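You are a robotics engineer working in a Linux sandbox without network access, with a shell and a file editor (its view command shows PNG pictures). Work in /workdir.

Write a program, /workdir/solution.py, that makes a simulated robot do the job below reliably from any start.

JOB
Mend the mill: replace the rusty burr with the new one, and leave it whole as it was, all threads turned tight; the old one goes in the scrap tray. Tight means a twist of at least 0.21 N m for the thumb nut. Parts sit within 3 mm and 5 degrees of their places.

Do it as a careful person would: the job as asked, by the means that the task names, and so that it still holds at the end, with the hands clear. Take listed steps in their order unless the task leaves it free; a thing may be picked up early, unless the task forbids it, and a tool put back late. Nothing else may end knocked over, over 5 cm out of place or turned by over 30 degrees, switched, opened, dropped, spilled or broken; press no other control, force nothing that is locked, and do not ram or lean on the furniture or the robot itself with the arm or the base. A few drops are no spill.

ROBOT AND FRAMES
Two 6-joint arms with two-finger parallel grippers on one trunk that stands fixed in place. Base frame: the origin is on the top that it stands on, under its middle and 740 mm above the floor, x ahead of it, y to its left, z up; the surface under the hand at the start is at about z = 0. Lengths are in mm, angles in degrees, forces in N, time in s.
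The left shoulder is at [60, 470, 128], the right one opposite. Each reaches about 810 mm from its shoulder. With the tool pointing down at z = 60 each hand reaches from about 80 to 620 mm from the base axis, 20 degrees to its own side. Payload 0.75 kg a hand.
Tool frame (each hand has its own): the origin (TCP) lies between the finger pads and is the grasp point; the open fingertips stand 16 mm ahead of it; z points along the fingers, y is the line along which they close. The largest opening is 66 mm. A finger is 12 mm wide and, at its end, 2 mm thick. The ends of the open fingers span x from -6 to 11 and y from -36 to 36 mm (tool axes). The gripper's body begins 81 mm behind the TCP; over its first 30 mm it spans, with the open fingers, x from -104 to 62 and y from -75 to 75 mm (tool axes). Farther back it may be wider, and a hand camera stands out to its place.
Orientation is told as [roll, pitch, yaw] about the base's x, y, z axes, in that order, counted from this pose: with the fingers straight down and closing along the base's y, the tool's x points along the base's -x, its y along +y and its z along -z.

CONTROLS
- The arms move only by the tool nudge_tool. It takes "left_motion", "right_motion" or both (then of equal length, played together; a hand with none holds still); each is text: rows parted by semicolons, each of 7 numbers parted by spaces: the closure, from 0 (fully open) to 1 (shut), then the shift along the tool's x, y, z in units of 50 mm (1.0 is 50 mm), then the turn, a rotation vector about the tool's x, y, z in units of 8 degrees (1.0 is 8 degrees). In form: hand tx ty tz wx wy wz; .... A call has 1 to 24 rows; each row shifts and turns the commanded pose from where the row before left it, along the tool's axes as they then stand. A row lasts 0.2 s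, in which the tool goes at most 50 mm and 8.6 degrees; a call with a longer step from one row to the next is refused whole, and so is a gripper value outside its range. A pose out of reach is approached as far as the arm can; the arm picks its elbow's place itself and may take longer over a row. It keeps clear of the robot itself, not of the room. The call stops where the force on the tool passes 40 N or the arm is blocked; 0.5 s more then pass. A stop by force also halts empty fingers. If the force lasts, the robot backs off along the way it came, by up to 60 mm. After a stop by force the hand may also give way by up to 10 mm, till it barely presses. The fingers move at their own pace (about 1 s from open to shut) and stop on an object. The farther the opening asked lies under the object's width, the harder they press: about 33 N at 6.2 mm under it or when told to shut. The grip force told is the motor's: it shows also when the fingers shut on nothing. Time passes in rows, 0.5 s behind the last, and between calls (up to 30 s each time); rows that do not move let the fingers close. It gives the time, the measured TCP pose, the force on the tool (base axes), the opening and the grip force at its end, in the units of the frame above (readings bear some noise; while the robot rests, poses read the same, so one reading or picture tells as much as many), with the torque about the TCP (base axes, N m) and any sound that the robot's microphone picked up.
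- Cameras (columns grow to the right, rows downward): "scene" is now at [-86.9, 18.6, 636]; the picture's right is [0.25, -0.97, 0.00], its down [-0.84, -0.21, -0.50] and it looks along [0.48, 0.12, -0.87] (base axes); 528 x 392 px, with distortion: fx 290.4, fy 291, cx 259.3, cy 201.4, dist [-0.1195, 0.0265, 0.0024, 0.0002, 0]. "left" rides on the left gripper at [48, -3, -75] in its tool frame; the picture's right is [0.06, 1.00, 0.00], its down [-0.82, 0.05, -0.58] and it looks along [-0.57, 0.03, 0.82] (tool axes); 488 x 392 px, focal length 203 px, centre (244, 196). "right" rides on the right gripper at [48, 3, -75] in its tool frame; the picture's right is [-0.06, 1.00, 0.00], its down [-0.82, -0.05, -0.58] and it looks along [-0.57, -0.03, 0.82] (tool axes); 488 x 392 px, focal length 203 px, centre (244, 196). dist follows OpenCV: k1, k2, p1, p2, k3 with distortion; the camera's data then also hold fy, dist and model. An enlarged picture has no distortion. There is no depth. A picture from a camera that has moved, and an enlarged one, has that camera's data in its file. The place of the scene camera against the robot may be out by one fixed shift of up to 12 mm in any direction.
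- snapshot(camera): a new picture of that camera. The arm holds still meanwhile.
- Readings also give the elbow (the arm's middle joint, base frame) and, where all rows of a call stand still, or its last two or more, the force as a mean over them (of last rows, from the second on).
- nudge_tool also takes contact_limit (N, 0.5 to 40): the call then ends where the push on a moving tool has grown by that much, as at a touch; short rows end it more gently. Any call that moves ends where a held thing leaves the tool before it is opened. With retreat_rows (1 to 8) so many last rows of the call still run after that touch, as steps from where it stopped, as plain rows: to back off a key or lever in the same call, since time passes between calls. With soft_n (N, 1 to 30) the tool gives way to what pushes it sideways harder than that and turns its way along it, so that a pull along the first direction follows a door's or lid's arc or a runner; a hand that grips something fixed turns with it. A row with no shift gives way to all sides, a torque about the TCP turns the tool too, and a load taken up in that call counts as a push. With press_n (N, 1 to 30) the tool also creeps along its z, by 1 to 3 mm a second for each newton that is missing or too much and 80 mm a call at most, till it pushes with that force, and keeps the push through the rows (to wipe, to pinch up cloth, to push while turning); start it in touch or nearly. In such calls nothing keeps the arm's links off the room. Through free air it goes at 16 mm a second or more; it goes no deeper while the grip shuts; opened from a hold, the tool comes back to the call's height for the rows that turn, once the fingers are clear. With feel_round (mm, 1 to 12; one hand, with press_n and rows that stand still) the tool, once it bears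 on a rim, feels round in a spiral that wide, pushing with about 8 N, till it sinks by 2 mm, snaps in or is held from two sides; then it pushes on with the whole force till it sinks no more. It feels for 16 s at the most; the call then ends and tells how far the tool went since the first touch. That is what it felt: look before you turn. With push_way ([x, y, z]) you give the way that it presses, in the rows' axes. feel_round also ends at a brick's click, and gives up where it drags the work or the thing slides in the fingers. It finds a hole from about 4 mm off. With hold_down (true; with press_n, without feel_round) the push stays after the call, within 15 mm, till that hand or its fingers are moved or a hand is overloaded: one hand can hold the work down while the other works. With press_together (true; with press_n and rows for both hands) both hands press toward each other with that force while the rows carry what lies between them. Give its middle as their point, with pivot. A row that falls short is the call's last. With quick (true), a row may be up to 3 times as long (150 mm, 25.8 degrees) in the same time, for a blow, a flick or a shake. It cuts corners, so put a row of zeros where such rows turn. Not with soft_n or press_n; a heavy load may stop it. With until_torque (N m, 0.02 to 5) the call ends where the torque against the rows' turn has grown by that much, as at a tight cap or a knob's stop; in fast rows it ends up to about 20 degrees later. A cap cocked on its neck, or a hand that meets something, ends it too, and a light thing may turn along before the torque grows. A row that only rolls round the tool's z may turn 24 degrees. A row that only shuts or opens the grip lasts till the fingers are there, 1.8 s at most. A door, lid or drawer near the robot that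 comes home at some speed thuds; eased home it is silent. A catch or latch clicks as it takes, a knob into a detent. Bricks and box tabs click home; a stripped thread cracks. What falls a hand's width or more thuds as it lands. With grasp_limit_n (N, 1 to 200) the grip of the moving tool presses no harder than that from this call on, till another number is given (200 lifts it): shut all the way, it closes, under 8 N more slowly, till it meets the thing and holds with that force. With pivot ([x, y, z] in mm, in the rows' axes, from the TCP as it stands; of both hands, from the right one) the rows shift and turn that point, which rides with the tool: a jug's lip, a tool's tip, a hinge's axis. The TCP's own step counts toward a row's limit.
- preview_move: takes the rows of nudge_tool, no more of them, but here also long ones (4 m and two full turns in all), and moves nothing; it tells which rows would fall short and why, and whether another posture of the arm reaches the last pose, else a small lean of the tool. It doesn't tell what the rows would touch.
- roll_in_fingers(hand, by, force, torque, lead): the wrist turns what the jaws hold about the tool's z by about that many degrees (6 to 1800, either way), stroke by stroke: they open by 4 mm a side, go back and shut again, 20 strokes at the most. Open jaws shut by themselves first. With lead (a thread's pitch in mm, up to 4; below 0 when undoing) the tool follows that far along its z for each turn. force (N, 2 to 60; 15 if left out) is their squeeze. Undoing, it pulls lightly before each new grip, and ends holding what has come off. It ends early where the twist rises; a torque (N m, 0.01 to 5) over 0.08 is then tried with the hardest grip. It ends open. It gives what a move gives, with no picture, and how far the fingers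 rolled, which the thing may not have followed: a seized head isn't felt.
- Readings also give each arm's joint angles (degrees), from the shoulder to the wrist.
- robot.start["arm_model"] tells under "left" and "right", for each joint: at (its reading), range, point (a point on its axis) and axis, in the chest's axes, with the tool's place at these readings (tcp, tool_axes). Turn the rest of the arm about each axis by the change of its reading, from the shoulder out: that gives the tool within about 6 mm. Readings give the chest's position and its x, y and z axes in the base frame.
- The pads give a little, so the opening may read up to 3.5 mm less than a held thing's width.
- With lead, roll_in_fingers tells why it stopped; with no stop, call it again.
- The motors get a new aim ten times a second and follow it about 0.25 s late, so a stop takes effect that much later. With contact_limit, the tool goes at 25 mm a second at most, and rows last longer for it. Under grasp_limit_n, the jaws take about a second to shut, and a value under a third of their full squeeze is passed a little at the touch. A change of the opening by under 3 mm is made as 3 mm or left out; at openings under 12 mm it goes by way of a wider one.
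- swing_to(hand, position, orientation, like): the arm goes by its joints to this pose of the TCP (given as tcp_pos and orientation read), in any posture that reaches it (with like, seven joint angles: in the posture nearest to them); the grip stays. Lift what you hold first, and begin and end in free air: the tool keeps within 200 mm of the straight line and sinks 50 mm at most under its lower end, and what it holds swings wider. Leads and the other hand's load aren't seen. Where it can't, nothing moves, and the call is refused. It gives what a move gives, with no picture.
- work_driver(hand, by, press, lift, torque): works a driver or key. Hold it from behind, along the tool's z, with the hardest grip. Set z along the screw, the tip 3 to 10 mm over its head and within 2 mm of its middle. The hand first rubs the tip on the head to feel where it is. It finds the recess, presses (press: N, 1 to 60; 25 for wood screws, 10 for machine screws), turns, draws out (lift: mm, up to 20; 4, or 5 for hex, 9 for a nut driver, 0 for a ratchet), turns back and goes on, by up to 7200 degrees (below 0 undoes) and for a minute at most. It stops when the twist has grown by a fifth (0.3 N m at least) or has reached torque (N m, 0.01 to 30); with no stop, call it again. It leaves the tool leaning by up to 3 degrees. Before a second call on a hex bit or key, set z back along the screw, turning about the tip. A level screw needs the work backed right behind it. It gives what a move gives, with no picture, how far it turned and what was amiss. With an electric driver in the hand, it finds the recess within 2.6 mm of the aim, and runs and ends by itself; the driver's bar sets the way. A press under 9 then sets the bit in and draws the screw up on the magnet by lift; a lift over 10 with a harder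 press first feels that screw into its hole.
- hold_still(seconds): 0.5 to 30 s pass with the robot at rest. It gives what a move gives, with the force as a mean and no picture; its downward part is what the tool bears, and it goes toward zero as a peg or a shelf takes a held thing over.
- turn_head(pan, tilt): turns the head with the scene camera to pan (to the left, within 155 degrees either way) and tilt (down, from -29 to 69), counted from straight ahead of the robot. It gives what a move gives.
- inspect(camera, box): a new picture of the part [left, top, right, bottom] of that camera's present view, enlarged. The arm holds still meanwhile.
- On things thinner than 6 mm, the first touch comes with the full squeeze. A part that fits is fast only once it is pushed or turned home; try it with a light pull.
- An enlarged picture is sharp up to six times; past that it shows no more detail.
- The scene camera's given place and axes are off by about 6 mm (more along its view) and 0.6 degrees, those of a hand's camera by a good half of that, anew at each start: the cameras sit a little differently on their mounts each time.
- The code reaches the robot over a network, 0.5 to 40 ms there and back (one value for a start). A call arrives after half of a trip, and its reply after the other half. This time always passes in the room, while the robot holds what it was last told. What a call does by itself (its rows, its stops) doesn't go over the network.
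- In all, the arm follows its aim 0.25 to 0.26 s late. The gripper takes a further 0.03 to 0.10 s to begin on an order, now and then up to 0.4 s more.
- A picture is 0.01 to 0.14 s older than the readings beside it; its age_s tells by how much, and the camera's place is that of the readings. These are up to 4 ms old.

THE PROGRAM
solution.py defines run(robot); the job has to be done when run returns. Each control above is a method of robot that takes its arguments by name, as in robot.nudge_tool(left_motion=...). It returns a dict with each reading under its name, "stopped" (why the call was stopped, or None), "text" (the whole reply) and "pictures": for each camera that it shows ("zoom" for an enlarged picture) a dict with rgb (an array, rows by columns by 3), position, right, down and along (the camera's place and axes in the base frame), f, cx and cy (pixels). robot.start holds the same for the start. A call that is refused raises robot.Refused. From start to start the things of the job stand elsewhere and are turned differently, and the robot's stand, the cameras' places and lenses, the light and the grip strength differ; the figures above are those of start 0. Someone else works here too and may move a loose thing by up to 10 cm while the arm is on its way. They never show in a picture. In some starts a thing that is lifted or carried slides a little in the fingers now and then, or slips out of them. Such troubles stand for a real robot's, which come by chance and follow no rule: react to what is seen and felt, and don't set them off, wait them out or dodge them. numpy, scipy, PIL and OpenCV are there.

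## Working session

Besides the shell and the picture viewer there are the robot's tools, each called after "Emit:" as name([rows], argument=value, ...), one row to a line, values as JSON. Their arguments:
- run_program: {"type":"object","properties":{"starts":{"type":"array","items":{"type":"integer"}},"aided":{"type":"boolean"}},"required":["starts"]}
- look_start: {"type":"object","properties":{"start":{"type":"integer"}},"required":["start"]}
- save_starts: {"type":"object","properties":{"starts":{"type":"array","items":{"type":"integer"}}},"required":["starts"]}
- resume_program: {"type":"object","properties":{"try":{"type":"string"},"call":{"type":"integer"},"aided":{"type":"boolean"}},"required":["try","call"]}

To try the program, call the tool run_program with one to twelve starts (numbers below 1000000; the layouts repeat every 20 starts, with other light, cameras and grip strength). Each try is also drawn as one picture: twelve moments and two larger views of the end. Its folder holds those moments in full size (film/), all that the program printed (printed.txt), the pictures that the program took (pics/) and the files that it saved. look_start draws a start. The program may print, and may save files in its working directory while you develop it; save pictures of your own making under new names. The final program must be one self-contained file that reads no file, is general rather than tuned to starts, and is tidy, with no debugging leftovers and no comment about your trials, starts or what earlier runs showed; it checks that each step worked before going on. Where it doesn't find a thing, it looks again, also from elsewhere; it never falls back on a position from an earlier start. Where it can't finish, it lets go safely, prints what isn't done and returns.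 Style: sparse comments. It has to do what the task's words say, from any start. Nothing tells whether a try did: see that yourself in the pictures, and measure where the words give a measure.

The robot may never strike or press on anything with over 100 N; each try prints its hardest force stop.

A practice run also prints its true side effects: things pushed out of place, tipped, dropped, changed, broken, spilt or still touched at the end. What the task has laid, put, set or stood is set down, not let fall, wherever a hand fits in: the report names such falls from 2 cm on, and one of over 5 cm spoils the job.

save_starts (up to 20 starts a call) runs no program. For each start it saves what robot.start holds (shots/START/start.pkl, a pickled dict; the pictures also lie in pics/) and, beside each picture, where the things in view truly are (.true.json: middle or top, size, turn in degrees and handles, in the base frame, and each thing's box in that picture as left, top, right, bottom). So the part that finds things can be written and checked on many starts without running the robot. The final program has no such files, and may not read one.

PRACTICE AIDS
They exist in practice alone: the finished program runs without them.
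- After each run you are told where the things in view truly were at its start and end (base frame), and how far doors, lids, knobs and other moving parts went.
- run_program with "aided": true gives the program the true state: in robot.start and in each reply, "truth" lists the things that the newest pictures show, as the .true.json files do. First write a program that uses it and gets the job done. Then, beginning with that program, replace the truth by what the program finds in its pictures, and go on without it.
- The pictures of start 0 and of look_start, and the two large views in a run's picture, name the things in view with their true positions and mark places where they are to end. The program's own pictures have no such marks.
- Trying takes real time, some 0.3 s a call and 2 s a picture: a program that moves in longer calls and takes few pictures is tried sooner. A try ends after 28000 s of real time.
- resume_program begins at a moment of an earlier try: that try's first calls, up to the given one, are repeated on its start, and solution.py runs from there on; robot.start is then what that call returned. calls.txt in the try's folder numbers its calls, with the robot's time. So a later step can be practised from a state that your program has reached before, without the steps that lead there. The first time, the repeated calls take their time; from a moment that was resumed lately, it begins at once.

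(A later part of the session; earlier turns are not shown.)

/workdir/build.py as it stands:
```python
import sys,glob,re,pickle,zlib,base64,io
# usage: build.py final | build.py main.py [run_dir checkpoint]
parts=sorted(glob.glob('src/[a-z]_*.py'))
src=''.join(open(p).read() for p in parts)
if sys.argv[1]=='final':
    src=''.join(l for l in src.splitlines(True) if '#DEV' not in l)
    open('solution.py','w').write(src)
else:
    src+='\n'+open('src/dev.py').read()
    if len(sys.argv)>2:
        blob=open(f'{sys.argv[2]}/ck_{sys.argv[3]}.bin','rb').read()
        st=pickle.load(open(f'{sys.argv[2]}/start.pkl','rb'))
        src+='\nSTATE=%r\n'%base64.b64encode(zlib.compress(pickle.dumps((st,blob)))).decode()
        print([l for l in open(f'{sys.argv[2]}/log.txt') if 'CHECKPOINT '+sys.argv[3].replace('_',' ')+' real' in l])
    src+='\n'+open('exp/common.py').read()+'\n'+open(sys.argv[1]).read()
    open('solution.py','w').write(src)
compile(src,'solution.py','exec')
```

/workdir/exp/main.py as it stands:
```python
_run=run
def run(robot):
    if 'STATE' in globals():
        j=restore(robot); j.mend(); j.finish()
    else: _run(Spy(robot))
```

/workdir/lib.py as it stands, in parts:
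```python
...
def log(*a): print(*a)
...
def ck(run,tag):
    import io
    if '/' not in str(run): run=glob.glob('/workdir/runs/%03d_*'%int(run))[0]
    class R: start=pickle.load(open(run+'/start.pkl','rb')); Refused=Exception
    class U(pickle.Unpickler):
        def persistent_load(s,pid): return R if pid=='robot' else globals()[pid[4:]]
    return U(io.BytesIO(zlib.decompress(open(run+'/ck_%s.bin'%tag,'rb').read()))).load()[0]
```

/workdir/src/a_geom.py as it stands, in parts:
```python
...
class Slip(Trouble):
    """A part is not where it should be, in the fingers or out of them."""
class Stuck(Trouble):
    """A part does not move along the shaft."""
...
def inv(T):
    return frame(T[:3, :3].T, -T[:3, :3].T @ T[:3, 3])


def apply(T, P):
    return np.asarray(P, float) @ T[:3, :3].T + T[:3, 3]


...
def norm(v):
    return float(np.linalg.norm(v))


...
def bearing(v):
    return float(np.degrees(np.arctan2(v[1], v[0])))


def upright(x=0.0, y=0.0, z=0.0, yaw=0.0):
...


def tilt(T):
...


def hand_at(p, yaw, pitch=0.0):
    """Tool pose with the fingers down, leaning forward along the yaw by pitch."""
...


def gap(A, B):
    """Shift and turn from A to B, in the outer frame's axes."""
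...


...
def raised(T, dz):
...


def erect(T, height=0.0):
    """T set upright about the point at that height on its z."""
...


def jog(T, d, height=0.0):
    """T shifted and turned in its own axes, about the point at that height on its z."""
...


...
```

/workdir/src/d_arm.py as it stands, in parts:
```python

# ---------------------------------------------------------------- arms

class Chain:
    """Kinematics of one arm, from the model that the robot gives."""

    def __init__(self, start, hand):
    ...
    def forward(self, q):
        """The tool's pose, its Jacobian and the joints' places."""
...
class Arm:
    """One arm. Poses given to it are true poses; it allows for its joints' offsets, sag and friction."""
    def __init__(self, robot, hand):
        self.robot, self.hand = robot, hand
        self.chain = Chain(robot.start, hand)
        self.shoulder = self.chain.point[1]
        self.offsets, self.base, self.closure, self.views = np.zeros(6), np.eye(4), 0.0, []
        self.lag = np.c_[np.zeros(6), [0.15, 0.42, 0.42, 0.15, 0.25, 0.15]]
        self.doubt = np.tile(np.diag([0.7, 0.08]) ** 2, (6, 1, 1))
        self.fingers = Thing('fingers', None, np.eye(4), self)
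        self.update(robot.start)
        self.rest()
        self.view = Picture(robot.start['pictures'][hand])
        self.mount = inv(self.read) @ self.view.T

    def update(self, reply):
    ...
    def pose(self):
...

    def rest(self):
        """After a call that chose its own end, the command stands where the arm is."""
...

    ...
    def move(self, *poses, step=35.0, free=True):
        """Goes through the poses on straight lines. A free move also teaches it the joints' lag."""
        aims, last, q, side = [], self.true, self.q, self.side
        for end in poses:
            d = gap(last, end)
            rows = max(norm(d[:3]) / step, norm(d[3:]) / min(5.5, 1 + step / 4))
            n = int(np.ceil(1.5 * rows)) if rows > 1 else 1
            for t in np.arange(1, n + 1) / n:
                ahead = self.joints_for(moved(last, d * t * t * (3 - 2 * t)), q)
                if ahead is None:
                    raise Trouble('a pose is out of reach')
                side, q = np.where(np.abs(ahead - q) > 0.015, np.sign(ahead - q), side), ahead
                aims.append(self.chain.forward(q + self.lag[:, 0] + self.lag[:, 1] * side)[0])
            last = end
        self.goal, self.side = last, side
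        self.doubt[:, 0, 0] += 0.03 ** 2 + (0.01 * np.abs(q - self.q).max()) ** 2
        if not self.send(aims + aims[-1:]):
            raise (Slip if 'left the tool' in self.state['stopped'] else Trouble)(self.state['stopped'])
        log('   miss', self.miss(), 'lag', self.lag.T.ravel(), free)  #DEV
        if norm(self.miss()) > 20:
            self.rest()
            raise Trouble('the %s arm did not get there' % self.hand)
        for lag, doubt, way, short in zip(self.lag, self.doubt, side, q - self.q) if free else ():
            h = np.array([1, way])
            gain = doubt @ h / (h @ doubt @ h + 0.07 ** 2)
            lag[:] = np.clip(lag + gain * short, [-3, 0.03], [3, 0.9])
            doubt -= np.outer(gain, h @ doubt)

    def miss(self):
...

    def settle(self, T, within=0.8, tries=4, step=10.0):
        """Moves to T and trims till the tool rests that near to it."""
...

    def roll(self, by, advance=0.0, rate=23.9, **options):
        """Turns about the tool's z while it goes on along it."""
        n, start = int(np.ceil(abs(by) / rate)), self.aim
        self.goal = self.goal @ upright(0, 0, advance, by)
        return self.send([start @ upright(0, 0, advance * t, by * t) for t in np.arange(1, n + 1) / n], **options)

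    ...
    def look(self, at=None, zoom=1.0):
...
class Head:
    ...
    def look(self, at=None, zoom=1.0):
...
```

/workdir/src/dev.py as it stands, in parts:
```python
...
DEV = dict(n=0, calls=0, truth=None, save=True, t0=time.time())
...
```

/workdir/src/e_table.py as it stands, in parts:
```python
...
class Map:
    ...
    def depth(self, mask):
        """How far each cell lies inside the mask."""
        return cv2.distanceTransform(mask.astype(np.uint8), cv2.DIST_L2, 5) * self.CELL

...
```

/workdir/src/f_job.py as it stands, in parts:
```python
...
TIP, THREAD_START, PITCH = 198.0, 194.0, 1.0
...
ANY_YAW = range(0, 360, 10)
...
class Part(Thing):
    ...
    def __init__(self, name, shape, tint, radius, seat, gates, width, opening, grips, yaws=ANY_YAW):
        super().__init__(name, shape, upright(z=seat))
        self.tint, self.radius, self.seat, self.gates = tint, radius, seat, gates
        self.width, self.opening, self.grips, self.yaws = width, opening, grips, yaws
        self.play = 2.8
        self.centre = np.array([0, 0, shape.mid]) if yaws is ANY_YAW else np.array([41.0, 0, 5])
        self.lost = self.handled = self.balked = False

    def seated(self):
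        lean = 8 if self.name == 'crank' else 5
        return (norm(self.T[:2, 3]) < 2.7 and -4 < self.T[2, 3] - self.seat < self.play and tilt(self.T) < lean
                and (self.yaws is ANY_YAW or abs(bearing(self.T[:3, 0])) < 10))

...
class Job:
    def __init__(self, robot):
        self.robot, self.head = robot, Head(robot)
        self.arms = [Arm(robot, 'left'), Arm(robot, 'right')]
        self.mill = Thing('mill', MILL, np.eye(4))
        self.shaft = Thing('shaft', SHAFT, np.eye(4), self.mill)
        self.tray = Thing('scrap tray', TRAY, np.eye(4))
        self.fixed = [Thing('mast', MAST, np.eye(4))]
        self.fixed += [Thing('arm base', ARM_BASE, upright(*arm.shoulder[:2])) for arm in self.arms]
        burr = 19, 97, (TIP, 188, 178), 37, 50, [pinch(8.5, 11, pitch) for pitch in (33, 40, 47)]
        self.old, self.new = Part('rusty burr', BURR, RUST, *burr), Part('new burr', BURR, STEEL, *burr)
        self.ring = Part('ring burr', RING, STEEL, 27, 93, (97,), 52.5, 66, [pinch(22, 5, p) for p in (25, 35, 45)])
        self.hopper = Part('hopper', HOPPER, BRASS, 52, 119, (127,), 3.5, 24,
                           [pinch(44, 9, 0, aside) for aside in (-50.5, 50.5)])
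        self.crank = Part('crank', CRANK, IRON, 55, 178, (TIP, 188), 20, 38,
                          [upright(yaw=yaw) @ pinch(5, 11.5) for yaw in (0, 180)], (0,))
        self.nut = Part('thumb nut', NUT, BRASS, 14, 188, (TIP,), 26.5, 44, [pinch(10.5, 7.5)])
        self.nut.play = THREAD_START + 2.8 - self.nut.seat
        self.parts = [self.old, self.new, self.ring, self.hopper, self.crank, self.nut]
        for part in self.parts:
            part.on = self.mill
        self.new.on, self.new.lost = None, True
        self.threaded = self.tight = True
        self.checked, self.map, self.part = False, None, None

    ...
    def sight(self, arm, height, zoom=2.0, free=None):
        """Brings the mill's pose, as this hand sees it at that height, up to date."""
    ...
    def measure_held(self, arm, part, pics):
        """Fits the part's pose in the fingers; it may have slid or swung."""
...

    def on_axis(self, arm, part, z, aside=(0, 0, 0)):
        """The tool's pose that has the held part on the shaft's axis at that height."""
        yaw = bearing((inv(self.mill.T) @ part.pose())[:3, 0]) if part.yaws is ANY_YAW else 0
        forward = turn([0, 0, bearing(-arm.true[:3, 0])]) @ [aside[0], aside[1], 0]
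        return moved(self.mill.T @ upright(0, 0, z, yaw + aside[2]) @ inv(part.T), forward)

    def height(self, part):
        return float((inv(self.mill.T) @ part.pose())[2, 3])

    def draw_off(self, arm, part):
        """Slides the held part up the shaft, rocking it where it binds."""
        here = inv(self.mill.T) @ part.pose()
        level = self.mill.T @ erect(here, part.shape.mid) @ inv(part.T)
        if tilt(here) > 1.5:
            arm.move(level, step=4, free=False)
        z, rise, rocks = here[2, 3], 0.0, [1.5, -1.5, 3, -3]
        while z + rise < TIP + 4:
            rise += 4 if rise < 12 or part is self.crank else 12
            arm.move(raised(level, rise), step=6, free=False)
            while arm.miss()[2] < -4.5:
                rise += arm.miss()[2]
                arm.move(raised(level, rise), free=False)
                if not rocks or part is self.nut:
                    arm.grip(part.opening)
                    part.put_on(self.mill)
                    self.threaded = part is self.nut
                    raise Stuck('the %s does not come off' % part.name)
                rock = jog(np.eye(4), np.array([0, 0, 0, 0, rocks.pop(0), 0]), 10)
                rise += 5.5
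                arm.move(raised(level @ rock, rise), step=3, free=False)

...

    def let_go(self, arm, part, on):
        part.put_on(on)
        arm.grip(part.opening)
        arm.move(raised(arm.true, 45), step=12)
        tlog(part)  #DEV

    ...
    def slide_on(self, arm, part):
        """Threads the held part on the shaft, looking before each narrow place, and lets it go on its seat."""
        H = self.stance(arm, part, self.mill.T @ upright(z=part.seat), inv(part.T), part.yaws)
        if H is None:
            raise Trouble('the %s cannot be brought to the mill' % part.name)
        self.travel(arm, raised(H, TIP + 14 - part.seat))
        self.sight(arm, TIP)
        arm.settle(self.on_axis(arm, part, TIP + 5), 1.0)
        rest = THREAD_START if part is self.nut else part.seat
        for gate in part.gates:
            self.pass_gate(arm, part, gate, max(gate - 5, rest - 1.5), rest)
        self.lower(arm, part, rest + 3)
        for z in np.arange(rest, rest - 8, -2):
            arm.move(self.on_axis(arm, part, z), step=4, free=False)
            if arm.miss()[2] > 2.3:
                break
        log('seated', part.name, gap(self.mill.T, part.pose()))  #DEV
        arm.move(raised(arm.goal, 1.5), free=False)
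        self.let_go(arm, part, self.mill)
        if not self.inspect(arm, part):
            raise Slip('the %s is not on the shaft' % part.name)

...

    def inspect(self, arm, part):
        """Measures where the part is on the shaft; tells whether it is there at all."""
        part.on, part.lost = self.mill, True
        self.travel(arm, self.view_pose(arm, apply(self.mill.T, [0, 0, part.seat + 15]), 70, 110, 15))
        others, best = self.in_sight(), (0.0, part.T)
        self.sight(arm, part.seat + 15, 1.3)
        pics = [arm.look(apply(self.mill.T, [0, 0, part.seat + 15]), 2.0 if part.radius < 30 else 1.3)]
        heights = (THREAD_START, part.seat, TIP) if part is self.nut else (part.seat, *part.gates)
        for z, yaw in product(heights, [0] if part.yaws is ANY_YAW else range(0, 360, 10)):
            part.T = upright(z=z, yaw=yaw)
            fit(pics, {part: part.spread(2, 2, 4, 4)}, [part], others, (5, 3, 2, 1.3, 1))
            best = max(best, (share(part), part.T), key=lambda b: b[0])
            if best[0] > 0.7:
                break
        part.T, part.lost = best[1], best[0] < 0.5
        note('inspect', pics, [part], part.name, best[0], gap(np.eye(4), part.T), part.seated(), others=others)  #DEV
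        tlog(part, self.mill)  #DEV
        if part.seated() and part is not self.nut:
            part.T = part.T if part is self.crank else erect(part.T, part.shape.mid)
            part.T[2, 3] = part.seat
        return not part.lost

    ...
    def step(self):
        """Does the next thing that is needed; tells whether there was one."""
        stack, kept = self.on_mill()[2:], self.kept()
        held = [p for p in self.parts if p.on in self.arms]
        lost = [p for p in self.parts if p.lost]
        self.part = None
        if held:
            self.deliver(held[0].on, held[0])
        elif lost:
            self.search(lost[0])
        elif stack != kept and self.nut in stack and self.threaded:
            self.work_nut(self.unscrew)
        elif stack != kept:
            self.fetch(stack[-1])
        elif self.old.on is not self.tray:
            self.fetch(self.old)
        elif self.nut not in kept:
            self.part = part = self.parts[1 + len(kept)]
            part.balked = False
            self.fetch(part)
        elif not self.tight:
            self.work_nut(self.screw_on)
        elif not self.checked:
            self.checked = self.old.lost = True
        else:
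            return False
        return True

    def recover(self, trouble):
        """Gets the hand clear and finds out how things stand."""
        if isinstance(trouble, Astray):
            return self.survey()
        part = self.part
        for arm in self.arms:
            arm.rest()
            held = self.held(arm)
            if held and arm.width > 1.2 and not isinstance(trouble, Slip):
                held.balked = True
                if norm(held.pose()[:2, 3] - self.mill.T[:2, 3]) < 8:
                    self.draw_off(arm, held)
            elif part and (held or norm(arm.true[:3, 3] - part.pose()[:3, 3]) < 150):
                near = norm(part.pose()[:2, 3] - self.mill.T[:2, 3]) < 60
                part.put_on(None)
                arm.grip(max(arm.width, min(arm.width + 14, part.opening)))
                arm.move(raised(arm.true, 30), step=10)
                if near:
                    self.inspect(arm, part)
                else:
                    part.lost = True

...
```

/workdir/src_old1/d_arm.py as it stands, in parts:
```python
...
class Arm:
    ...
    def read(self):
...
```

```bash
cd /workdir; cat > ed.py <<'E'
class Ed:
    def __init__(s,p): s.p='/workdir/src/'+p; s.s=open(s.p).read()
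    def rep(s,a,b,n=1):
        assert s.s.count(a)==n,(a,s.s.count(a)); s.s=s.s.replace(a,b)
    def cut(s,a,b,new):
        "replace from a (incl.) up to b (excl.)"
        assert s.s.count(a)==1,(a,s.s.count(a)); i=s.s.index(a); k=s.s.index(b,i+1); s.s=s.s[:i]+new+s.s[k:]
    def save(s): open(s.p,'w').write(s.s)
E
python3 - <<'E'
from ed import Ed
e=Ed('d_arm.py')
e.rep("""        if norm(self.miss()) > 20:
            self.rest()
""","""        if norm(self.miss()) > 25:
""")
e.rep("""    def roll(self, by""","""    def swung(self, T, d):
        \"\"\"T with the tool shifted sideways by the wrist alone, which has less friction than the arm.\"\"\"
        shift = T[:3, :3].T @ np.r_[d, -(d @ T[:2, 2]) / min(T[2, 2], -0.5)] * np.degrees(1) / WRIST
        return jog(T, np.array([0, 0, 0, -shift[1], shift[0], 0]), -WRIST)

    def begin_descent(self):
        self.trim, self.slack = np.zeros(2), None

    def sink(self, T, centre=False):
        \"\"\"One step of a steady descent. Returns how far the tool is held up beyond its usual lag.\"\"\"
        drop = self.goal[2, 3] - T[2, 3]
        self.move(self.swung(T, self.trim), step=6, free=False)
        short = self.miss()[2]
        self.slack = np.clip(short, 1, 3.5) if self.slack is None else min(short, self.slack + 0.08 * abs(drop))
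        if centre and short - self.slack < 1:
            self.trim = np.clip(self.trim - 0.7 * gap(T, self.true)[:2], -2.5, 2.5)
        return short - self.slack

    def stir(self, radius, rock):
        \"\"\"Feels round in a spiral. Returns how far the tool is then still held up.\"\"\"
        T, t = self.goal, np.arange(1, 23) / 22
        circle = np.c_[np.cos(19 * t), np.sin(19 * t)] * radius * (0.25 + 0.75 * t[:, None])
        poses = [self.swung(T, d) @ upright(yaw=a) for d, a in zip(circle, rock * np.sin(28 * t))]
        self.move(*poses, T, step=10, free=False)
        return self.miss()[2] - self.slack

    def roll(self, by""")
e.rep("""# ---------------------------------------------------------------- arms
""","""# ---------------------------------------------------------------- arms

WRIST = 195.0

""")
e.rep("""        self.update(robot.start)
        self.rest()
""","""        self.update(robot.start)
        self.rest()
        self.begin_descent()
""")
e.save()
e=Ed('e_table.py')
e.rep("return cv2.distanceTransform(mask.astype(np.uint8), cv2.DIST_L2, 5) * self.CELL","return np.minimum(cv2.distanceTransform(mask.astype(np.uint8), cv2.DIST_L2, 5), 999) * self.CELL")
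e.save()
e=Ed('f_job.py')
e.rep("""            arm.rest()
            held""","""            held""")
e.cut("        z, rise, rocks = here","    def let_go","""        snug = part in (self.crank, self.nut)
        rise, rocks = 0.0, [0, 0] if part is self.nut else [1.5, -1.5, 3, -3]
        while self.height(part) < TIP + 2:
            rise += 4 if rise < 8 or snug else 12
            arm.move(raised(level, rise), step=6, free=False)
            while arm.miss()[2] < (-5.5 if snug else -11):
                if not rocks:
                    arm.move(raised(arm.true, -2), free=False)
                    self.set_down(arm, part, arm.goal, self.height(part) - part.seat, self.mill)
                    self.threaded = part is self.nut
                    raise Stuck('the %s does not come off' % part.name)
                rock = jog(np.eye(4), np.array([0, 0, 0, 0, rocks.pop(0), 0]), 10)
                arm.move(raised(level @ rock, rise - 4), raised(level @ rock, rise), step=3, free=False)

    def touch_down(self, arm, part, H):
        \"\"\"Stands the held part upright where it would be with the tool at H.\"\"\"
        middle = apply(part.pose(), part.centre)
        goal = H @ part.T
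        self.measure_held(arm, part, [arm.look(), arm.look(middle, 2 if part.radius < 30 else 1.3)])
        H = upright(*goal[:3, 3], bearing(part.pose()[:3, 0])) @ inv(part.T)
        arm.settle(raised(H, 11), 1.5, 2)
        self.set_down(arm, part, raised(H, 11), 11, None)
        part.T = erect(part.T)

    def set_down(self, arm, part, T, height, on):
        \"\"\"Lowers the tool from T till the part, about that high over its place, stands, and lets go.\"\"\"
        arm.begin_descent()
        for drop in np.arange(2.5, height + 18, 2.5):
            if arm.sink(raised(T, -drop)) > (2 if drop > height - 4 else 4.5):
                break
        log('down', part.name, part.pose()[:3, 3], tilt(part.pose()))  #DEV
        self.let_go(arm, part, on)

""")
e.cut("    def on_axis","    def height","""    def on_axis(self, part, z):
        \"\"\"The tool's pose that has the held part on the shaft's axis at that height.\"\"\"
        yaw = bearing((inv(self.mill.T) @ part.pose())[:3, 0]) if part.yaws is ANY_YAW else 0
        return self.mill.T @ upright(0, 0, z, yaw) @ inv(part.T)

""")
e.cut("        arm.settle(self.on_axis(arm, part, TIP + 5), 1.0)","    def inspect","""        arm.settle(self.on_axis(part, TIP + 8), 1.2)
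        if part.gates[0] < TIP:
            self.feed(arm, part, part.gates[0] + 9)
        for _ in range(6):
            self.sight(arm, min(self.height(part), TIP), 2.5 if part.gates[0] == TIP else 1.4)
            if self.feed(arm, part, part.rest - 7):
                break
            arm.move(raised(arm.true, 7), step=4, free=False)
        else:
            raise Stuck('the %s does not go on' % part.name)
        log('seated', part.name, gap(self.mill.T, part.pose()))  #DEV
        self.let_go(arm, part, self.mill)
        if not self.inspect(arm, part):
            raise Slip('the %s is not on the shaft' % part.name)

    def feed(self, arm, part, lowest):
        \"\"\"Lowers the held part along the shaft, stirring it where it catches; tells whether it got down.\"\"\"
        T, z, stirs = self.on_axis(part, 0), self.height(part), 0
        arm.begin_descent()
        while z > lowest:
            fine = any(-20 < z - gate < 11 for gate in part.gates) or z < part.rest + 10
            z = max(lowest, z - (2.5 if fine else 7))
            load = arm.sink(raised(T, z), z > part.gates[-1] - 3)
            while load > (2 if fine else 3.5):
                log('bears', part.name, load, stirs, arm.trim, gap(self.mill.T, part.pose()))  #DEV
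                if self.height(part) < part.rest + min(4.5, 0.6 * (part.gates[-1] - part.rest)):
                    return True
                stirs += 1
                if stirs > 5:
                    return False
                if arm.stir(3, 3 * (part is self.crank)) < load - 0.8:
                    break
                if arm.stir(4.5, 5 * (part is self.crank)) < load - 0.8:
                    break
                return False
        return True

""")
e.rep("""            while load > (2 if fine else 3.5):
""","""            if load > (2 if fine else 3.5):
""")
e.cut("                stirs += 1\n","        return True\n\n    def inspect","""                stirs += 1
                rock = part is self.crank
                if stirs > 5 or all(arm.stir(radius, radius * rock) > load - 0.8 for radius in (3, 4.5)):
                    return False
""")
e.rep("""        self.play = 2.8
""","""        self.rest = seat
""")
e.rep("-4 < self.T[2, 3] - self.seat < self.play and","self.seat - 4 < self.T[2, 3] < self.rest + 2.8 and")
e.rep("self.nut.play = THREAD_START + 2.8 - self.nut.seat","self.nut.rest = THREAD_START")
e.save()
E
python3 build.py exp/main.py; sed -n '/def slide_on/,/def inspect/p' src/f_job.py; python3 - <<'E'
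from lib import *
a=Arm.__new__(Arm); T=hand_at([300,0,200],20,33); S=a.swung(T,np.array([2.,-1])); print(gap(T,S), apply(T,[0,0,-195])-apply(S,[0,0,-195]))
j=ck('runs/029_start2','step195'); a=j.arms[0]; P=a.chain.forward(a.q); print(apply(inv(P[0]),P[2][4]))
E
```

```text
    def slide_on(self, arm, part):
        """Threads the held part on the shaft, looking before each narrow place, and lets it go on its seat."""
        H = self.stance(arm, part, self.mill.T @ upright(z=part.seat), inv(part.T), part.yaws)
        if H is None:
            raise Trouble('the %s cannot be brought to the mill' % part.name)
        self.travel(arm, raised(H, TIP + 14 - part.seat))
        self.sight(arm, TIP)
        arm.settle(self.on_axis(part, TIP + 8), 1.2)
        if part.gates[0] < TIP:
            self.feed(arm, part, part.gates[0] + 9)
        for _ in range(6):
            self.sight(arm, min(self.height(part), TIP), 2.5 if part.gates[0] == TIP else 1.4)
            if self.feed(arm, part, part.rest - 7):
                break
            arm.move(raised(arm.true, 7), step=4, free=False)
        else:
            raise Stuck('the %s does not go on' % part.name)
        log('seated', part.name, gap(self.mill.T, part.pose()))  #DEV
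        self.let_go(arm, part, self.mill)
        if not self.inspect(arm, part):
            raise Slip('the %s is not on the shaft' % part.name)

    def feed(self, arm, part, lowest):
        """Lowers the held part along the shaft, stirring it where it catches; tells whether it got down."""
        T, z, stirs = self.on_axis(part, 0), self.height(part), 0
        arm.begin_descent()
        while z > lowest:
            fine = any(-20 < z - gate < 11 for gate in part.gates) or z < part.rest + 10
            z = max(lowest, z - (2.5 if fine else 7))
            load = arm.sink(raised(T, z), z > part.gates[-1] - 3)
            if load > (2 if fine else 3.5):
                log('bears', part.name, load, stirs, arm.trim, gap(self.mill.T, part.pose()))  #DEV
                if self.height(part) < part.rest + min(4.5, 0.6 * (part.gates[-1] - part.rest)):
                    return True
                stirs += 1
                rock = part is self.crank
                if stirs > 5 or all(arm.stir(radius, radius * rock) > load - 0.8 for radius in (3, 4.5)):
                    return False
        return True

    def inspect(self, arm, part):
[ 1.99 -1.    1.01 -0.19 -0.64 -0.26] [-0.  0.  0.]
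[  -0.08   -0.04 -199.71]
```

```bash
cd /workdir; sed -i 's/^WRIST = 195.0/WRIST = 200.0/' src/d_arm.py; python3 build.py exp/main.py; grep "tighten\|TRUTH thumb" runs/029_start0/log.txt | tail -12 | cut -c1-120
```

```text
[578] tighten 2.33 0.19 25.80
[578] TRUTH thumb nut [216.0, 131.0, 196.0] 6.00 0 mill [216.0, 131.0, 99.0]
[581] tighten 3.90 0.20 25.80
[581] TRUTH thumb nut [216.0, 131.0, 196.0] 5.00 0 mill [216.0, 131.0, 99.0]
[584] tighten 5.81 0.22 25.80
[584] TRUTH thumb nut [216.0, 131.0, 196.0] 3.00 0 mill [216.0, 131.0, 99.0]
[587] tighten 7.71 0.28 25.80
[587] TRUTH thumb nut [216.0, 131.0, 196.0] 1.00 0 mill [216.0, 131.0, 99.0]
[590] tighten 9.28 0.31 25.80
[590] TRUTH thumb nut [216.0, 131.0, 196.0] 0.00 0 mill [216.0, 131.0, 99.0]
[593] tighten 11.57 0.33 25.80
[593] TRUTH thumb nut [216.0, 131.0, 196.0] -2.00 0 mill [216.0, 131.0, 99.0]
```

Emit:
run_program(starts=[2,5,12,3,7,9], aided=true)

```text
start 2: the program ran to its end; ended at 924 s after 624 calls; force stops 0; side effects: none; picture: runs/030_start2/film.png
truly, at the start (base frame, mm): coffee mill middle [195.0, -5.0, 99.0], turned -64.0 degrees; new burr middle [351.0, 196.0, 20.0], turned -45.0 degrees; ring burr middle [195.0, -5.0, 110.0], turned -64.0 degrees; bean hopper middle [195.0, -5.0, 145.0], turned -64.0 degrees; mill crank middle [214.0, -43.0, 196.0], turned -64.0 degrees; thumb nut middle [195.0, -5.0, 196.0], turned -64.0 degrees; rusty burr middle [195.0, -5.0, 111.0], turned -64.0 degrees; mill scrap top [315.0, -190.0, 4.0], turned -90.0 degrees; scrap tray middle [315.0, -190.0, 12.0], turned -90.0 degrees; coffee mill leaflet middle [577.0, 3.0, 133.0], turned -102.0 degrees; spare part board middle [294.0, 220.0, 5.0], turned -90.0 degrees
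truly, at the end (base frame, mm): coffee mill middle [192.0, -3.0, 99.0], turned -66.0 degrees; new burr middle [192.0, -3.0, 111.0], turned -40.0 degrees; ring burr middle [193.0, -3.0, 110.0], turned -64.0 degrees; bean hopper middle [194.0, -3.0, 145.0], turned -62.0 degrees; mill crank middle [209.0, -42.0, 196.0], turned -67.0 degrees; thumb nut middle [192.0, -3.0, 196.0], turned 14.0 degrees; rusty burr middle [316.0, -184.0, 18.0], turned -145.0 degrees; mill scrap top [317.0, -185.0, 4.0], turned -90.0 degrees; small yellow t-shirt middle [348.0, -561.0, 32.0], its own corners (two of the hem, then the upper outer ends) [[269.0, -565.0, 1.0], [341.0, -557.0, 1.0], [397.0, -659.0, 1.0], [293.0, -484.0, 1.0]], the middle of its top edge [432.0, -583.0, 5.0], 21% lying open; spare part board middle [294.0, 221.0, 5.0], turned -90.0 degrees; scrap tray middle [317.0, -185.0, 12.0], turned -90.0 degrees
stopped in row 6 (right hand): the held thing left the tool; the commanded pose is now the measured one
stopped in row 6 (left hand): the held thing left the tool; the commanded pose is now the measured one
The mill is mended.

start 5: the program ran to its end; ended at 780 s after 543 calls; force stops 0; side effects: none; picture: runs/030_start5/film.png
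truly, at the start (base frame, mm): coffee mill middle [180.0, 75.0, 99.0], turned -95.0 degrees; new burr middle [229.0, 230.0, 23.0], turned -61.0 degrees; ring burr middle [180.0, 75.0, 110.0], turned -95.0 degrees; bean hopper middle [180.0, 75.0, 145.0], turned -95.0 degrees; mill crank middle [176.0, 32.0, 196.0], turned -95.0 degrees; thumb nut middle [180.0, 75.0, 196.0], turned -95.0 degrees; rusty burr middle [180.0, 75.0, 111.0], turned -95.0 degrees; mill scrap top [248.0, -124.0, 4.0], turned -95.0 degrees; scrap tray middle [248.0, -124.0, 12.0], turned -95.0 degrees; spare part board middle [264.0, 236.0, 5.0], turned -87.0 degrees; coffee mill leaflet middle [525.0, -85.0, 133.0], turned -101.0 degrees
truly, at the end (base frame, mm): coffee mill middle [180.0, 74.0, 99.0], turned -95.0 degrees; new burr middle [180.0, 74.0, 111.0], turned -69.0 degrees; ring burr middle [179.0, 75.0, 110.0], turned -83.0 degrees; bean hopper middle [179.0, 74.0, 145.0], turned -85.0 degrees; mill crank middle [176.0, 33.0, 196.0], turned -95.0 degrees; thumb nut middle [180.0, 74.0, 196.0], turned -36.0 degrees; rusty burr middle [248.0, -119.0, 18.0], turned -176.0 degrees; mill scrap top [248.0, -120.0, 4.0], turned -96.0 degrees; small yellow t-shirt middle [298.0, -561.0, 32.0], its own corners (two of the hem, then the upper outer ends) [[219.0, -565.0, 1.0], [291.0, -557.0, 1.0], [347.0, -659.0, 1.0], [243.0, -484.0, 1.0]], the middle of its top edge [382.0, -583.0, 5.0], 21% lying open; spare part board middle [265.0, 236.0, 5.0], turned -88.0 degrees
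The mill is mended.

start 12: the program ran to its end; ended at 487 s after 329 calls; force stops 0; side effects: none; picture: runs/030_start12/film.png
truly, at the start (base frame, mm): coffee mill middle [276.0, -26.0, 99.0], turned -92.0 degrees; new burr middle [341.0, 279.0, 20.0], turned 133.0 degrees; ring burr middle [276.0, -26.0, 110.0], turned -92.0 degrees; bean hopper middle [276.0, -26.0, 145.0], turned -92.0 degrees; mill crank middle [275.0, -69.0, 196.0], turned -92.0 degrees; thumb nut middle [276.0, -26.0, 196.0], turned -92.0 degrees; rusty burr middle [276.0, -26.0, 111.0], turned -92.0 degrees; mill scrap top [323.0, -183.0, 4.0], turned -91.0 degrees; scrap tray middle [323.0, -183.0, 12.0], turned -91.0 degrees; spare part board middle [302.0, 232.0, 5.0], turned -103.0 degrees; coffee mill leaflet middle [542.0, -29.0, 133.0], turned -76.0 degrees
truly, at the end (base frame, mm): coffee mill middle [276.0, -26.0, 99.0], turned -92.0 degrees; new burr middle [276.0, -27.0, 111.0], turned -10.0 degrees; ring burr middle [166.0, 171.0, 17.0], turned -80.0 degrees; bean hopper middle [384.0, -375.0, 26.0], turned -137.0 degrees; mill crank middle [113.0, -220.0, 18.0], turned 81.0 degrees; thumb nut middle [83.0, -102.0, 8.0], turned -74.0 degrees; rusty burr middle [321.0, -182.0, 18.0], turned -157.0 degrees; mill scrap top [323.0, -183.0, 4.0], turned -91.0 degrees; small yellow t-shirt middle [348.0, -561.0, 32.0], its own corners (two of the hem, then the upper outer ends) [[269.0, -565.0, 1.0], [341.0, -557.0, 1.0], [397.0, -659.0, 1.0], [293.0, -484.0, 1.0]], the middle of its top edge [432.0, -583.0, 5.0], 21% lying open; spare part board middle [302.0, 232.0, 5.0], turned -103.0 degrees; scrap tray middle [323.0, -183.0, 12.0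], turned -91.0 degrees
the ring burr lies awkwardly
the ring burr is out of reach
the ring burr is out of reach
Not done: the ring burr is not in its place; the hopper is not in its place; the crank is not in its place; the thumb nut is not in its place; the thumb nut is not tight

start 3: the program ran to its end; ended at 804 s after 609 calls; force stops 0; side effects: none; picture: runs/030_start3/film.png
truly, at the start (base frame, mm): coffee mill middle [317.0, 96.0, 99.0], turned -74.0 degrees; new burr middle [256.0, 286.0, 23.0], turned -53.0 degrees; ring burr middle [317.0, 96.0, 110.0], turned -74.0 degrees; bean hopper middle [317.0, 96.0, 145.0], turned -74.0 degrees; mill crank middle [328.0, 55.0, 196.0], turned -74.0 degrees; thumb nut middle [317.0, 96.0, 196.0], turned -74.0 degrees; rusty burr middle [317.0, 96.0, 111.0], turned -74.0 degrees; mill scrap top [326.0, -88.0, 4.0], turned -94.0 degrees; small yellow t-shirt middle [348.0, -461.0, 32.0], its own corners (two of the hem, then the upper outer ends) [[269.0, -465.0, 1.0], [341.0, -457.0, 1.0], [397.0, -559.0, 1.0], [293.0, -384.0, 1.0]], the middle of its top edge [432.0, -484.0, 5.0], 21% lying open; spare part board middle [295.0, 320.0, 5.0], turned -90.0 degrees; coffee mill leaflet middle [595.0, 24.0, 133.0], turned -83.0 degrees; scrap tray middle [326.0, -88.0, 12.0], turned -94.0 degrees
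truly, at the end (base frame, mm): coffee mill middle [317.0, 96.0, 99.0], turned -75.0 degrees; new burr middle [317.0, 96.0, 111.0], turned -53.0 degrees; ring burr middle [318.0, 96.0, 110.0], turned -80.0 degrees; bean hopper middle [318.0, 97.0, 145.0], turned -77.0 degrees; mill crank middle [328.0, 56.0, 196.0], turned -75.0 degrees; thumb nut middle [317.0, 96.0, 196.0], turned -12.0 degrees; rusty burr middle [325.0, -88.0, 18.0], turned -44.0 degrees; mill scrap top [326.0, -88.0, 4.0], turned -94.0 degrees; small yellow t-shirt middle [348.0, -461.0, 32.0], its own corners (two of the hem, then the upper outer ends) [[269.0, -465.0, 1.0], [341.0, -457.0, 1.0], [397.0, -559.0, 1.0], [293.0, -384.0, 1.0]], the middle of its top edge [432.0, -484.0, 5.0], 21% lying open; spare part board middle [294.0, 317.0, 5.0], turned -89.0 degrees
the fingers missed the hopper
stopped in row 6 (left hand): the held thing left the tool; the commanded pose is now the measured one
The mill is mended.

start 7: the program ran to its end; ended at 542 s after 360 calls; force stops 0; side effects: none; picture: runs/030_start7/film.png
truly, at the start (base frame, mm): coffee mill middle [304.0, -29.0, 99.0], turned -83.0 degrees; new burr middle [264.0, 202.0, 20.0], turned -50.0 degrees; ring burr middle [304.0, -29.0, 110.0], turned -83.0 degrees; bean hopper middle [304.0, -29.0, 145.0], turned -83.0 degrees; mill crank middle [309.0, -71.0, 196.0], turned -83.0 degrees; thumb nut middle [304.0, -29.0, 196.0], turned -83.0 degrees; rusty burr middle [304.0, -29.0, 111.0], turned -83.0 degrees; mill scrap top [315.0, -190.0, 4.0], turned -90.0 degrees; scrap tray middle [315.0, -190.0, 12.0], turned -90.0 degrees; coffee mill leaflet middle [537.0, -29.0, 133.0], turned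 -96.0 degrees; spare part board middle [325.0, 210.0, 5.0], turned -104.0 degrees
truly, at the end (base frame, mm): coffee mill middle [304.0, -29.0, 99.0], turned -83.0 degrees; new burr middle [208.0, 239.0, 14.0], turned -55.0 degrees; ring burr middle [125.0, 101.0, 17.0], turned -39.0 degrees; bean hopper middle [10.0, -132.0, 26.0], turned -77.0 degrees; mill crank middle [377.0, -367.0, 18.0], turned 19.0 degrees; thumb nut middle [107.0, -170.0, 8.0], turned 17.0 degrees; rusty burr middle [314.0, -185.0, 18.0], turned -141.0 degrees; mill scrap top [315.0, -186.0, 4.0], turned -90.0 degrees; small yellow t-shirt middle [348.0, -561.0, 32.0], its own corners (two of the hem, then the upper outer ends) [[269.0, -565.0, 1.0], [341.0, -557.0, 1.0], [397.0, -659.0, 1.0], [293.0, -484.0, 1.0]], the middle of its top edge [432.0, -583.0, 5.0], 21% lying open; spare part board middle [325.0, 210.0, 5.0], turned -104.0 degrees; scrap tray middle [315.0, -186.0, 12.0], turned -90.0 degrees
the new burr lies awkwardly
the new burr lies awkwardly
the new burr lies awkwardly
the new burr lies awkwardly
the new burr lies awkwardly
the new burr lies awkwardly
Not done: the new burr is not in its place; the ring burr is not in its place; the hopper is not in its place; the crank is not in its place; the thumb nut is not in its place; the thumb nut is not tight

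start 9: the program ran to its end; ended at 1551 s after 1241 calls; force stops 1, the hardest at 52 N; side effects: none; picture: runs/030_start9/film.png
truly, at the start (base frame, mm): coffee mill middle [303.0, 64.0, 99.0], turned -69.0 degrees; new burr middle [244.0, 222.0, 14.0], turned -33.0 degrees; ring burr middle [303.0, 64.0, 110.0], turned -69.0 degrees; bean hopper middle [303.0, 64.0, 145.0], turned -69.0 degrees; mill crank middle [318.0, 24.0, 196.0], turned -69.0 degrees; thumb nut middle [303.0, 64.0, 196.0], turned -69.0 degrees; rusty burr middle [303.0, 64.0, 111.0], turned -69.0 degrees; mill scrap top [340.0, -139.0, 4.0], turned -94.0 degrees; scrap tray middle [340.0, -139.0, 12.0], turned -94.0 degrees; spare part board middle [349.0, 251.0, 5.0], turned -120.0 degrees; coffee mill leaflet middle [550.0, -40.0, 133.0], turned -85.0 degrees
truly, at the end (base frame, mm): coffee mill middle [303.0, 63.0, 99.0], turned -69.0 degrees; new burr middle [304.0, 63.0, 111.0], turned -41.0 degrees; ring burr middle [302.0, 63.0, 110.0], turned -75.0 degrees; bean hopper middle [301.0, 63.0, 145.0], turned -71.0 degrees; mill crank middle [318.0, 24.0, 196.0], turned -70.0 degrees; thumb nut middle [303.0, 63.0, 196.0], turned -155.0 degrees; rusty burr middle [337.0, -138.0, 18.0], turned -59.0 degrees; mill scrap top [339.0, -139.0, 4.0], turned -94.0 degrees; small yellow t-shirt middle [348.0, -511.0, 32.0], its own corners (two of the hem, then the upper outer ends) [[269.0, -515.0, 1.0], [341.0, -507.0, 1.0], [397.0, -609.0, 1.0], [293.0, -434.0, 1.0]], the middle of its top edge [432.0, -534.0, 5.0], 21% lying open; spare part board middle [349.0, 251.0, 5.0], turned -120.0 degrees; scrap tray middle [339.0, -139.0, 12.0], turned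 -94.0 degrees
the fingers missed the new burr
The mill is mended.
```

```bash
cd /workdir; cat > T.sh <<'E'
#!/bin/bash
# events of a run
grep "TROUBLE\|bears\|seated\|recognise\|inspect\|stopped in\|stopped:" $1/log.txt | grep -v "torque grew" | sed 's/\s\+/ /g; s/\[ /[/g' | cut -c1-${2:-150}
E
chmod +x T.sh; for s in 2 3; do echo == $s; ./T.sh runs/030_start$s; done
```

```text
== 2
[5] NOTE 2 recognise new burr 0.79 [360.95 189.22 2.27] 20.41 [(0.78, 21), (0.47, 147), (0.5, 121), (0.77, 21), (0.51, 122), (0.45, 119), (0.49, 145),
[208] . r 345.90 [206.16 -17.55 143.65] [2.7 -32.7 73. ] F [0.8 -0.6 -1.8] tw 0.03 w 9.70 32.70 stopped in row 6 (right hand): the held thing left the
[208] TROUBLE Slip stopped in row 6 (right hand): the held thing left the tool; the commanded pose is now the measured one rusty burr
[214] NOTE 23 inspect rusty burr 0.62 [-0.42 0.63 97.24 0.17 0.33 0. ] True
[278] . l 443.70 [361.44 188.3 53.15] [0.1 -11.1 0.6] F [1.4 -0.4 0.6] tw 0.06 w 0.00 23.40 stopped in row 6 (left hand): the held thing left the tool
[278] TROUBLE Slip stopped in row 6 (left hand): the held thing left the tool; the commanded pose is now the measured one new burr
[285] NOTE 35 recognise new burr 0.81 [366.28 189.65 1.45] 16.16 [(0.78, 17), (0.56, 148), (0.56, 151), (0.77, 17), (0.53, 125), (0.51, 122), (0.57, 1
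[288] NOTE 37 recognise new burr 0.71 [408.92 146.3 7.39] 0.93 [(0.47, 152), (0.52, 147), (0.47, 119), (0.44, 118), (0.51, 155), (0.44, 40), (0.46, 15
[338] bears new burr 2.24 0 [1.15 -0.26] [1.01 -0.96 97.41 -0.45 -0.32 30.69]
[338] seated new burr [1.01 -0.96 97.41 -0.45 -0.32 30.69]
[344] NOTE 43 inspect new burr 0.61 [-0.72 -0.03 96.87 -0.38 -0.57 0. ] True
[386] bears ring burr 2.87 0 [-0.05 -1.13] [0.5 0.5 93.11 0.12 -0.06 -0.21]
[386] seated ring burr [0.5 0.5 93.11 0.12 -0.06 -0.21]
[392] NOTE 49 inspect ring burr 0.80 [0.46 -0.26 94.16 0.04 -0.11 0. ] True
[429] bears hopper 2.24 0 [0.88 0.91] [1.31 2.33 124.95 0.91 -0.6 -1.11]
[433] bears hopper 2.58 1 [0.88 0.91] [1.08 1.15 118.23 0.7 -0.52 -0.56]
[433] seated hopper [1.08 1.15 118.23 0.7 -0.52 -0.56]
[439] NOTE 55 inspect hopper 0.68 [1.97 0.27 121.61 0.31 -0.37 0. ] True
[457] bears crank 2.13 0 [-1.72 -0.48] [-0.72 0.2 198.11 -0.06 0.54 0.04]
[465] bears crank 2.11 1 [-1.73 0.67] [-0.45 -1.1 188.9 -0.18 0.57 -0.17]
[470] bears crank 2.90 2 [-1.73 0.67] [-2.58 0.02 187.4 -0.17 0.57 -0.16]
[475] bears crank 4.29 3 [-1.73 0.67] [-2.82 -0.41 186.5 0.17 0.75 0.08]
[479] bears crank 2.14 4 [-1.73 0.67] [-3.08 -0.62 179.38 -0.13 0.7 -0.17]
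[479] seated crank [-3.08 -0.62 179.38 -0.13 0.7 -0.17]
[486] NOTE 60 inspect crank 0.69 [0.32 -0.54 177.53 -1.55 3.26 -1.65] True
[505] bears thumb nut 2.34 0 [-0.02 -0.23] [0.09 0.02 196.89 0.07 -0.05 11.21]
[507] bears thumb nut 2.31 1 [-0.02 -0.23] [-0.53 -1.15 194.56 -0.08 0.1 11.13]
[507] seated thumb nut [-0.53 -1.15 194.56 -0.08 0.1 11.13]
[513] NOTE 65 inspect thumb nut 0.83 [0.62 -0.93 193.69 0.09 0.11 0. ] True
[622] NOTE 75 recognise rusty burr 0.70 [326.4 -192.65 3.48] 0.49 [(0.7, 0), (0.41, 118), (0.25, 125), (0.53, 9), (0.29, 54), (0.48, 68), (0.35, 18), 
== 3
[5] NOTE 2 recognise new burr 0.82 [254.85 281.83 8.68] 0.57 [(0.52, 179), (0.52, 120), (0.82, 1), (0.51, 150), (0.46, 120), (0.33, 122), (0.36, 91), 
[147] TROUBLE Slip the fingers missed the hopper hopper
[153] NOTE 21 inspect hopper 0.60 [-4.24 -0.24 122.32 1.13 0.84 0. ] False
[268] . l 369.20 [254.15 282.55 176.3 ] [-2.3 -29.6 -27. ] F [-0.2 1. 0.3] tw -0.02 w 0.00 25.60 stopped in row 6 (left hand): the held thing left the
[268] TROUBLE Slip stopped in row 6 (left hand): the held thing left the tool; the commanded pose is now the measured one new burr
[275] NOTE 32 recognise new burr 0.55 [259.2 284.07 28.55] 178.17 [(0.44, 150), (0.49, 147), (0.55, 178), (0.53, 121), (0.42, 146), (0.48, 148), (0.28
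[276] NOTE 33 recognise new burr 0.39 [407.85 333.9 20.49] 59.46 [(0.2, 130), (0.37, 126), (0.39, 59), (0.29, 120), (0.37, 120), (0.26, 114), (0.32, 1
[277] NOTE 34 recognise new burr 0.44 [110.79 191.4 24.89] 99.51 [(0.36, 115), (0.41, 115), (0.39, 122), (0.44, 100), (0.24, 68), (0.35, 138), (0.34, 
[278] NOTE 35 recognise new burr 0.42 [141.24 200.23 19.06] 83.87 [(0.42, 84), (0.35, 121), (0.34, 125), (0.4, 71), (0.33, 153), (0.38, 80), (0.36, 89
[281] NOTE 36 recognise new burr 0.85 [261.78 286.77 7.57] 0.66 [(0.85, 1), (0.61, 5), (0.85, 1), (0.49, 148), (0.45, 115), (0.44, 147), (0.84, 1), (0
[313] bears new burr 2.62 0 [0.69 -1.57] [0.9 -1.41 179.27 -0.97 0.88 131.26]
[317] bears new burr 2.16 1 [0.69 -1.57] [0.33 -0.63 170.66 -1.06 0.51 131.44]
[334] bears new burr 2.44 2 [0.69 -1.57] [1.18 -1.36 97.36 -0.91 0.73 131.17]
[334] seated new burr [1.18 -1.36 97.36 -0.91 0.73 131.17]
[340] NOTE 41 inspect new burr 0.73 [1.69 0.41 97.33 0.57 -0.72 0. ] True
[380] bears ring burr 3.55 0 [-0.26 0.79] [1.14 -0.68 93.3 -0.25 -0.42 -10.6 ]
[380] seated ring burr [1.14 -0.68 93.3 -0.25 -0.42 -10.6 ]
[386] NOTE 46 inspect ring burr 0.83 [0.72 0.68 93.47 0.19 0.2 0. ] True
[424] bears hopper 2.57 0 [-0.76 -0.73] [-0.26 -0.42 115.14 -0.2 -0.01 -0.99]
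[424] seated hopper [-0.26 -0.42 115.14 -0.2 -0.01 -0.99]
[430] NOTE 51 inspect hopper 0.62 [0.16 2.55 119.22 0.95 0.74 0. ] True
[452] bears crank 3.15 0 [-0.81 1.61] [0.36 -0.53 191.03 0.3 0.06 -0.01]
[455] bears crank 2.49 1 [-0.81 1.61] [0.62 0.19 188.07 0.32 -0.04 0.03]
[458] bears crank 2.41 2 [-0.81 1.61] [0.66 -0.6 185.68 -0.05 -0.13 -0.24]
[461] bears crank 3.14 3 [-0.81 1.61] [0.59 -0.61 184.12 -0.04 -0.23 -0.07]
[464] bears crank 2.34 4 [-0.81 1.61] [0.4 -0.71 181.02 -0.03 -0.23 -0.21]
[464] seated crank [0.4 -0.71 181.02 -0.03 -0.23 -0.21]
[470] NOTE 56 inspect crank 0.70 [0.37 0.51 178.76 -0.38 3.23 0.13] True
[490] bears thumb nut 4.02 0 [-2.14 -0.36] [0.82 -0.22 194.45 -0.67 -0.09 -0.48]
[490] seated thumb nut [0.82 -0.22 194.45 -0.67 -0.09 -0.48]
[496] NOTE 61 inspect thumb nut 0.84 [0.32 0.58 194.48 -0.06 0.64 0. ] True
[607] NOTE 71 recognise rusty burr 0.68 [325.07 -92.46 3.56] 0.45 [(0.68, 0), (0.52, 122), (0.41, 17), (0.59, 5), (0.56, 51), (0.48, 73), (0.27, 130),
```

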